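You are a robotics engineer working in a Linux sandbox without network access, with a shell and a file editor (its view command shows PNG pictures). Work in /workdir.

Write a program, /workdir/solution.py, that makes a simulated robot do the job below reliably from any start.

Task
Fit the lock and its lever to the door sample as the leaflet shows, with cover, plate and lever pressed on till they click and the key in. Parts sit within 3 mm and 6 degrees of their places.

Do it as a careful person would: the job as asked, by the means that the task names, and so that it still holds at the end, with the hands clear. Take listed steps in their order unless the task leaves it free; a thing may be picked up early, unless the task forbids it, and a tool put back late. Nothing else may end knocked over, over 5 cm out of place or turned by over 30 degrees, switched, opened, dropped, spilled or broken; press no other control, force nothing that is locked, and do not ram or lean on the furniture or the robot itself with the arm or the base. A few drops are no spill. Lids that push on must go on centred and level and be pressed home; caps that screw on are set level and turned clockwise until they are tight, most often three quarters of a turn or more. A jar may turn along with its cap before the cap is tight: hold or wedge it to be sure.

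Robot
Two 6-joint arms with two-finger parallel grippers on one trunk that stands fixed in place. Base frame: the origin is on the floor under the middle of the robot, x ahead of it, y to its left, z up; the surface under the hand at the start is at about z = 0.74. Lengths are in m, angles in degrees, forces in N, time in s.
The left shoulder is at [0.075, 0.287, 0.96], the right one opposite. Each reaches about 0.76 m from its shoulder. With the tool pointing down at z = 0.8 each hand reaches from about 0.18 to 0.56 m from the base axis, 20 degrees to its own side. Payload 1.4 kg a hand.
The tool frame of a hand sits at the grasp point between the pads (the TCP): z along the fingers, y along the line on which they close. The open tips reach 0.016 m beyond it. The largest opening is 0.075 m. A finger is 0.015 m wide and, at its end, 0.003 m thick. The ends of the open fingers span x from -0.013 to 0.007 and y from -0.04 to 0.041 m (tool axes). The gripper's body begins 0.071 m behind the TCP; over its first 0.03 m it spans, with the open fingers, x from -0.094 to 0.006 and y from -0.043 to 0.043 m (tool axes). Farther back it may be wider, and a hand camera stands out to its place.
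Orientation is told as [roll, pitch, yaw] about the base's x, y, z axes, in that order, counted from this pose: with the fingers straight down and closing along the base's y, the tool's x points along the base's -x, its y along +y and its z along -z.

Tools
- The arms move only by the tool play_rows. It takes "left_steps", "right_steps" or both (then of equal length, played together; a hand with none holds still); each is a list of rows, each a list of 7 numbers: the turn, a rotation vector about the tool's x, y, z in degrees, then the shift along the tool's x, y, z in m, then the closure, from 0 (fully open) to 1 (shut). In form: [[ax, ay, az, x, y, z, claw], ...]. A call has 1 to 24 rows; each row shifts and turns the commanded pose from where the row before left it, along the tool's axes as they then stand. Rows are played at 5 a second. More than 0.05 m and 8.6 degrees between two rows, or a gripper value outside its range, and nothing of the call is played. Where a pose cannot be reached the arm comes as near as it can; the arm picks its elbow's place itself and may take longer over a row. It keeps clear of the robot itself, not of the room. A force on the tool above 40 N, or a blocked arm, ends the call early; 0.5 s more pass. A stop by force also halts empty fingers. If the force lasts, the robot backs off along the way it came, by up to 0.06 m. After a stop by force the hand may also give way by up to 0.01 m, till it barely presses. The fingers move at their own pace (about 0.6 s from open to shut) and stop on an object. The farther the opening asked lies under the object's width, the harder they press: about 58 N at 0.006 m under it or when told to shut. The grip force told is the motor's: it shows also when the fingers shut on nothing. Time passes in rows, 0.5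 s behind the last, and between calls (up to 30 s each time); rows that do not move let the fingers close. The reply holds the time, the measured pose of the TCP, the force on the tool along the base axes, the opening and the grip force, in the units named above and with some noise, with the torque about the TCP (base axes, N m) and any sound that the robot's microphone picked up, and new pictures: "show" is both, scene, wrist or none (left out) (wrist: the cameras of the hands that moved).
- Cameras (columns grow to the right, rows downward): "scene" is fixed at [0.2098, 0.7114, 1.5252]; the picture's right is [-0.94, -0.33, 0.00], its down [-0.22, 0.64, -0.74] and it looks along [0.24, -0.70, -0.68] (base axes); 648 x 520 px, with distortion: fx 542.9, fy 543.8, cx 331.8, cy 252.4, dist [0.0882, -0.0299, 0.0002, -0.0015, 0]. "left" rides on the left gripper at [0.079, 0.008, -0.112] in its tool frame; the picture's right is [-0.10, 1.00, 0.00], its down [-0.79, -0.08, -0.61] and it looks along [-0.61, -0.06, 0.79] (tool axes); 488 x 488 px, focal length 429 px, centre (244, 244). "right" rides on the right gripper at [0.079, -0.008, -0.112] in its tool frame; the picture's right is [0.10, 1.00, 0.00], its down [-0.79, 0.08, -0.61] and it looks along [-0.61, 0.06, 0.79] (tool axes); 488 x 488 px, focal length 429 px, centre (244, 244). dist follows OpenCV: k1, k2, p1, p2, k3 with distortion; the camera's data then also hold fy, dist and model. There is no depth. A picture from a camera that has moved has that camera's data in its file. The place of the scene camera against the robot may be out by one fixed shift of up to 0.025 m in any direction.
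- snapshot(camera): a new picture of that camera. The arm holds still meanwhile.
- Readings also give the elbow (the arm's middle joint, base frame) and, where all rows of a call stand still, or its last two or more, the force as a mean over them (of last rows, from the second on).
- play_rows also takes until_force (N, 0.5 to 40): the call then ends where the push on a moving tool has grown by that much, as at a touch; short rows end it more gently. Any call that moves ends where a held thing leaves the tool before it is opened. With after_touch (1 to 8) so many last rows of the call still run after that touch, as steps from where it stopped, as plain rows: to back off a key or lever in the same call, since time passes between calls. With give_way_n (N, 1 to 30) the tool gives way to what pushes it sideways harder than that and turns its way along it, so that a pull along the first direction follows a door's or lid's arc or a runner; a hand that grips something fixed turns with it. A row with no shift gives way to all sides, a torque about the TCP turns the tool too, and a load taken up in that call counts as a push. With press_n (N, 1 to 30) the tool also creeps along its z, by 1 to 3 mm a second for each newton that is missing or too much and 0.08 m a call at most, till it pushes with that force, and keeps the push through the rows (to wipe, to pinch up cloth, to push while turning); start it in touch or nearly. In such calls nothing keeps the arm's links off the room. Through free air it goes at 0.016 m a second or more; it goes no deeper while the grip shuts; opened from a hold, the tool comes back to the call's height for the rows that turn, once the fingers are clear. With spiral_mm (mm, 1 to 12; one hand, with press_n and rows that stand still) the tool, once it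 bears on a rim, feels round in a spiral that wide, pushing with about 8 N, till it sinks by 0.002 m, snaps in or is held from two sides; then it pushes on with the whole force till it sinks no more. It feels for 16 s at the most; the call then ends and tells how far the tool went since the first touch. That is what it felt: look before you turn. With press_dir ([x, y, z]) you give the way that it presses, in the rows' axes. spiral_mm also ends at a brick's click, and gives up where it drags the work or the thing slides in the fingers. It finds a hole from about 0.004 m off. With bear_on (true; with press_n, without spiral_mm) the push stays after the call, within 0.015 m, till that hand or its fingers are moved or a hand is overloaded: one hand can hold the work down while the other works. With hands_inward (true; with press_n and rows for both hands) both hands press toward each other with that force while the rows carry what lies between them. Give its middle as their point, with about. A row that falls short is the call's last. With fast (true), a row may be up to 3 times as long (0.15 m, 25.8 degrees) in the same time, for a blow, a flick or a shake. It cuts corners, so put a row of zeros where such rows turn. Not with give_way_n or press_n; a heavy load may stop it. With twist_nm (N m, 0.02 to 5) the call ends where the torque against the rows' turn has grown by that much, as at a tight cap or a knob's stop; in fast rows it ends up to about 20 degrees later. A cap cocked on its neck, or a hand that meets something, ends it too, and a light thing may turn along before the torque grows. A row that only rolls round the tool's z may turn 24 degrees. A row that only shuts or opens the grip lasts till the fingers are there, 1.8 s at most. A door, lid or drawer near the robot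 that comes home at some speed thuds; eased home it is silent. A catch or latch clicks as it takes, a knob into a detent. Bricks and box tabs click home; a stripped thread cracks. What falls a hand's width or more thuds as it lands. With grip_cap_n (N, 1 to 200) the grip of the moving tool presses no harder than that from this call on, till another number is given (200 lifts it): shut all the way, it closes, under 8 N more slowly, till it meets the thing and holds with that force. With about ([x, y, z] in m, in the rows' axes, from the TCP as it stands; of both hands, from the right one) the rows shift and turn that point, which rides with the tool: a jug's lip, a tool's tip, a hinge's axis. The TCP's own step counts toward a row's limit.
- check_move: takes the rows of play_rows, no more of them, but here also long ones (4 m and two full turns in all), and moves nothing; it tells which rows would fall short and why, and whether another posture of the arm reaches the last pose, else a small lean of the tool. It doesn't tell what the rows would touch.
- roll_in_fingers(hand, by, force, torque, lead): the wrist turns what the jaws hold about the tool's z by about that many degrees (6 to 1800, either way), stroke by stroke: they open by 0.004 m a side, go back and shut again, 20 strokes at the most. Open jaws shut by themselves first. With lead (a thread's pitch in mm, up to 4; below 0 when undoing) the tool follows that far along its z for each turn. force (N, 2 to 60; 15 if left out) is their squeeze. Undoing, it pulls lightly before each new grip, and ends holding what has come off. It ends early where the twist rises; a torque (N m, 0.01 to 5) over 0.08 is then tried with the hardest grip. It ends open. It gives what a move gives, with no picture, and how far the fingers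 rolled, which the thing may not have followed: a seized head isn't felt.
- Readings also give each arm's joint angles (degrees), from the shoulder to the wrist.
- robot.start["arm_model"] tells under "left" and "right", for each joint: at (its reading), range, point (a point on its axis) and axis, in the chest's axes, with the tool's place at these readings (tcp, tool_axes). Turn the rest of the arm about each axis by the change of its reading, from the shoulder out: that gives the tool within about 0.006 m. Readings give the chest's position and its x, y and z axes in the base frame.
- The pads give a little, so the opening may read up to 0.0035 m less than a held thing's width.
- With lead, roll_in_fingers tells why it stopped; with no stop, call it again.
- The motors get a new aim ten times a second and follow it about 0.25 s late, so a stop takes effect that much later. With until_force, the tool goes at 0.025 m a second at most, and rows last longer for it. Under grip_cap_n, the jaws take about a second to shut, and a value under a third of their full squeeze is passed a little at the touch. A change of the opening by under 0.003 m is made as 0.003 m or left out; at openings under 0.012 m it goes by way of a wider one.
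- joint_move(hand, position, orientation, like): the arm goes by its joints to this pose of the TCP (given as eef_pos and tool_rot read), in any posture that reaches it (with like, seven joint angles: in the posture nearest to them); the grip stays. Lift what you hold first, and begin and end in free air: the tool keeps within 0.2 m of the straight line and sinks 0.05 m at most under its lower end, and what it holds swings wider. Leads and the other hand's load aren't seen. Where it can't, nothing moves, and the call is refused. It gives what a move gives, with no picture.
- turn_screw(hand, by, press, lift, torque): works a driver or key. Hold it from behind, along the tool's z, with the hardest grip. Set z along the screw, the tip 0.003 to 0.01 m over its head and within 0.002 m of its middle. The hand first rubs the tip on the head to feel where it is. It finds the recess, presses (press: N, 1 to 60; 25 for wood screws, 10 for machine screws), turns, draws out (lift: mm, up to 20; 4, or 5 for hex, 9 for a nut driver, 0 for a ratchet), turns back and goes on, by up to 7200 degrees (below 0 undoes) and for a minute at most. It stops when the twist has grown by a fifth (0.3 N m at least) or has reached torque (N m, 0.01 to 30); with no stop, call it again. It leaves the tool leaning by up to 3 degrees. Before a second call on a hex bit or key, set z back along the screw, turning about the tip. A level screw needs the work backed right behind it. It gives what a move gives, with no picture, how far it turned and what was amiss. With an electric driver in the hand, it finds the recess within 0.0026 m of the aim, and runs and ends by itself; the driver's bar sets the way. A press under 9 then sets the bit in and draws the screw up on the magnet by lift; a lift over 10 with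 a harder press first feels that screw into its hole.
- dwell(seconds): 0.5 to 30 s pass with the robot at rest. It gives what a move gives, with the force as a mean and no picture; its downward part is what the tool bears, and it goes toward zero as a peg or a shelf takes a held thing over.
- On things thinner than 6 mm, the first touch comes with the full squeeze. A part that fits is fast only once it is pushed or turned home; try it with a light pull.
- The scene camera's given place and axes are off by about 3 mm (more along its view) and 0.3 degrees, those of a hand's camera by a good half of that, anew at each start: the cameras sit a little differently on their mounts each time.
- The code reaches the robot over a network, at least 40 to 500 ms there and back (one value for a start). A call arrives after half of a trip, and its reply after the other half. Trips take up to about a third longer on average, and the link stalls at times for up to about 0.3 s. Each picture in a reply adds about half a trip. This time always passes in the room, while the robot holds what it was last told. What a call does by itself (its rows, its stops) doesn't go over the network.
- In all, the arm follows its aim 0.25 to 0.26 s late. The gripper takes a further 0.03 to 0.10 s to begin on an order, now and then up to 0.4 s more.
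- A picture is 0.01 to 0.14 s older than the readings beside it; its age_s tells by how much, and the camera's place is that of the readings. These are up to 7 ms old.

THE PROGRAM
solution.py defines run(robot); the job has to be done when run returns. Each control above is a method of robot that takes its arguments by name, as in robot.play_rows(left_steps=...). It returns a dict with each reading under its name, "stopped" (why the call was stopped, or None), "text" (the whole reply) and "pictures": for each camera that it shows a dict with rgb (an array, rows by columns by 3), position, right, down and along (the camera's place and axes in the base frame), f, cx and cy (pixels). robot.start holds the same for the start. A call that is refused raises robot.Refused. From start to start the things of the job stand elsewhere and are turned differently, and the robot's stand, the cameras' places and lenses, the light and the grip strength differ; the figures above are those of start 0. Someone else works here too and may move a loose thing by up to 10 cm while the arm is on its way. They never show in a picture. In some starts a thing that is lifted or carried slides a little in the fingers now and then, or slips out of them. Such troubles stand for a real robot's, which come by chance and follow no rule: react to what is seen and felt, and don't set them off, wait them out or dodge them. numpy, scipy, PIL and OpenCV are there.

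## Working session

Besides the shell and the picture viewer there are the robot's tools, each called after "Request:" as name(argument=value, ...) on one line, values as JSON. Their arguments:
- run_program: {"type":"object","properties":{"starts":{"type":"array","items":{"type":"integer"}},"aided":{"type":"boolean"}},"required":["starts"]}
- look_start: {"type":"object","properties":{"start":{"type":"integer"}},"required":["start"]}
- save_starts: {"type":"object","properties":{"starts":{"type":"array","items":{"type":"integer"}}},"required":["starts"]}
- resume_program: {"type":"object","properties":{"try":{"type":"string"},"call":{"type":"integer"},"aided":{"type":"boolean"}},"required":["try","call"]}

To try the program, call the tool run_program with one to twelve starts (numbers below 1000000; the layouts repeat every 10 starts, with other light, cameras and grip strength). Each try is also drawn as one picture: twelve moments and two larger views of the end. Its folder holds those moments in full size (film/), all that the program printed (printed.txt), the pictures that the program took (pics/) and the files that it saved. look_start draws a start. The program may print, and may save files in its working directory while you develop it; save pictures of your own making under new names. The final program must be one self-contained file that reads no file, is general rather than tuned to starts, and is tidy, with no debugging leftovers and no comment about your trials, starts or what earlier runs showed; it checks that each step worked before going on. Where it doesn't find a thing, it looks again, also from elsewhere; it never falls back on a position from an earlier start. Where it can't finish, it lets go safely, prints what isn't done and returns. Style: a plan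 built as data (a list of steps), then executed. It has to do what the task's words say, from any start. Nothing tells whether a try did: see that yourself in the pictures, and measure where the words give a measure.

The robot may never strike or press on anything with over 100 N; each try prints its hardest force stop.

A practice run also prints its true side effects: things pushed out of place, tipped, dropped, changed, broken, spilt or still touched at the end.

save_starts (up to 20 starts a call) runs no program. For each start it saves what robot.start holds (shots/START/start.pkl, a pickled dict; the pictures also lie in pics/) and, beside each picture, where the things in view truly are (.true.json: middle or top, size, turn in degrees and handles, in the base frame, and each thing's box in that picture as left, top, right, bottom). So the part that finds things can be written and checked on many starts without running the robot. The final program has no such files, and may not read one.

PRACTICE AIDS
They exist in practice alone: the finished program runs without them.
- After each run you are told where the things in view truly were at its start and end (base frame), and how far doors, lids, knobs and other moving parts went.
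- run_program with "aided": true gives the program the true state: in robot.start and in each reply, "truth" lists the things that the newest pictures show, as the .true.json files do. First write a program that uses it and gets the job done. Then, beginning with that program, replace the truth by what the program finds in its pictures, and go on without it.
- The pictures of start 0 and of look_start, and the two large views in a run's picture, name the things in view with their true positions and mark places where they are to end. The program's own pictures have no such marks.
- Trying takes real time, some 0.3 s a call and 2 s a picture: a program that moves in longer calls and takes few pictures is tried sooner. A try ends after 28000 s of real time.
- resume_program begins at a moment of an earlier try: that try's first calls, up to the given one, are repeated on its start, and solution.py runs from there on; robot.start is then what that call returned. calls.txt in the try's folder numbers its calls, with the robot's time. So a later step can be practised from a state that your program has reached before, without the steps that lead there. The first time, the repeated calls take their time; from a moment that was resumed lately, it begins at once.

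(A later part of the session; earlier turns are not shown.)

View /workdir/runs/086_start225/film.png

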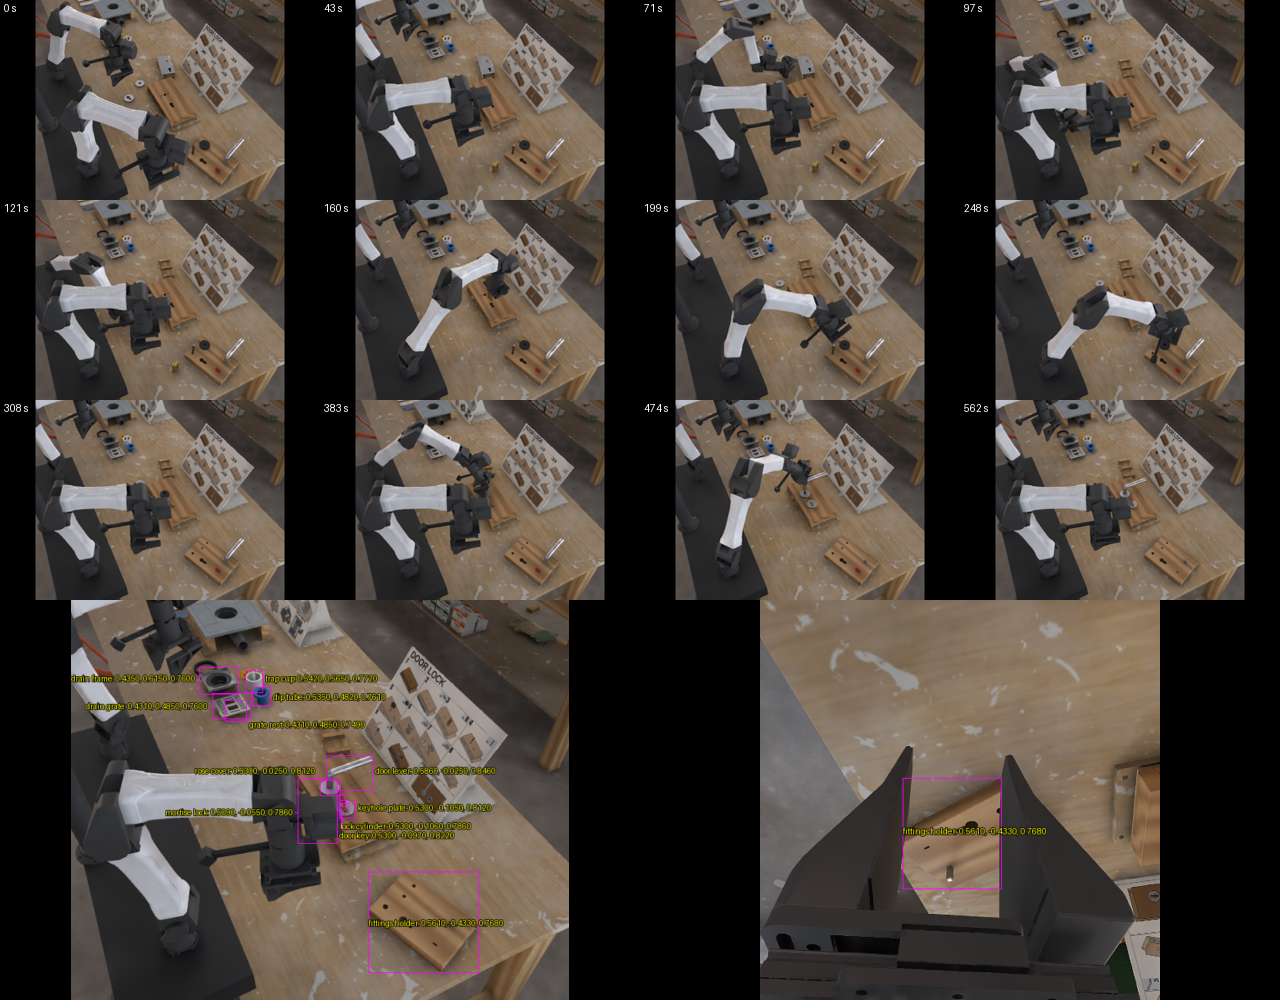

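```bash
cd /workdir; ls runs/086_start225; cat runs/086_start225/printed.txt; head -5 runs/086_start225/calls.txt | cut -c1-250; grep -c -i click runs/086_start2*/calls.txt; cmp solution.py tmp/fallback4.py && echo same
```

```text
calls.txt
film
film.png
pics
printed.txt
solution.py
Setback: the cover is not where it was.
The lock and its lever are fitted and the key is in.
1 4.0 s play_rows
2 6.4 s play_rows
3 10.2 s play_rows
4 10.4 s snapshot
5 26.6 s play_rows
runs/086_start220/calls.txt:0
runs/086_start221/calls.txt:0
runs/086_start222/calls.txt:0
runs/086_start223/calls.txt:0
runs/086_start224/calls.txt:0
runs/086_start225/calls.txt:0
runs/086_start226/calls.txt:0
runs/086_start227/calls.txt:0
runs/086_start228/calls.txt:0
runs/086_start229/calls.txt:0
runs/086_start230/calls.txt:0
runs/086_start231/calls.txt:0
same
```

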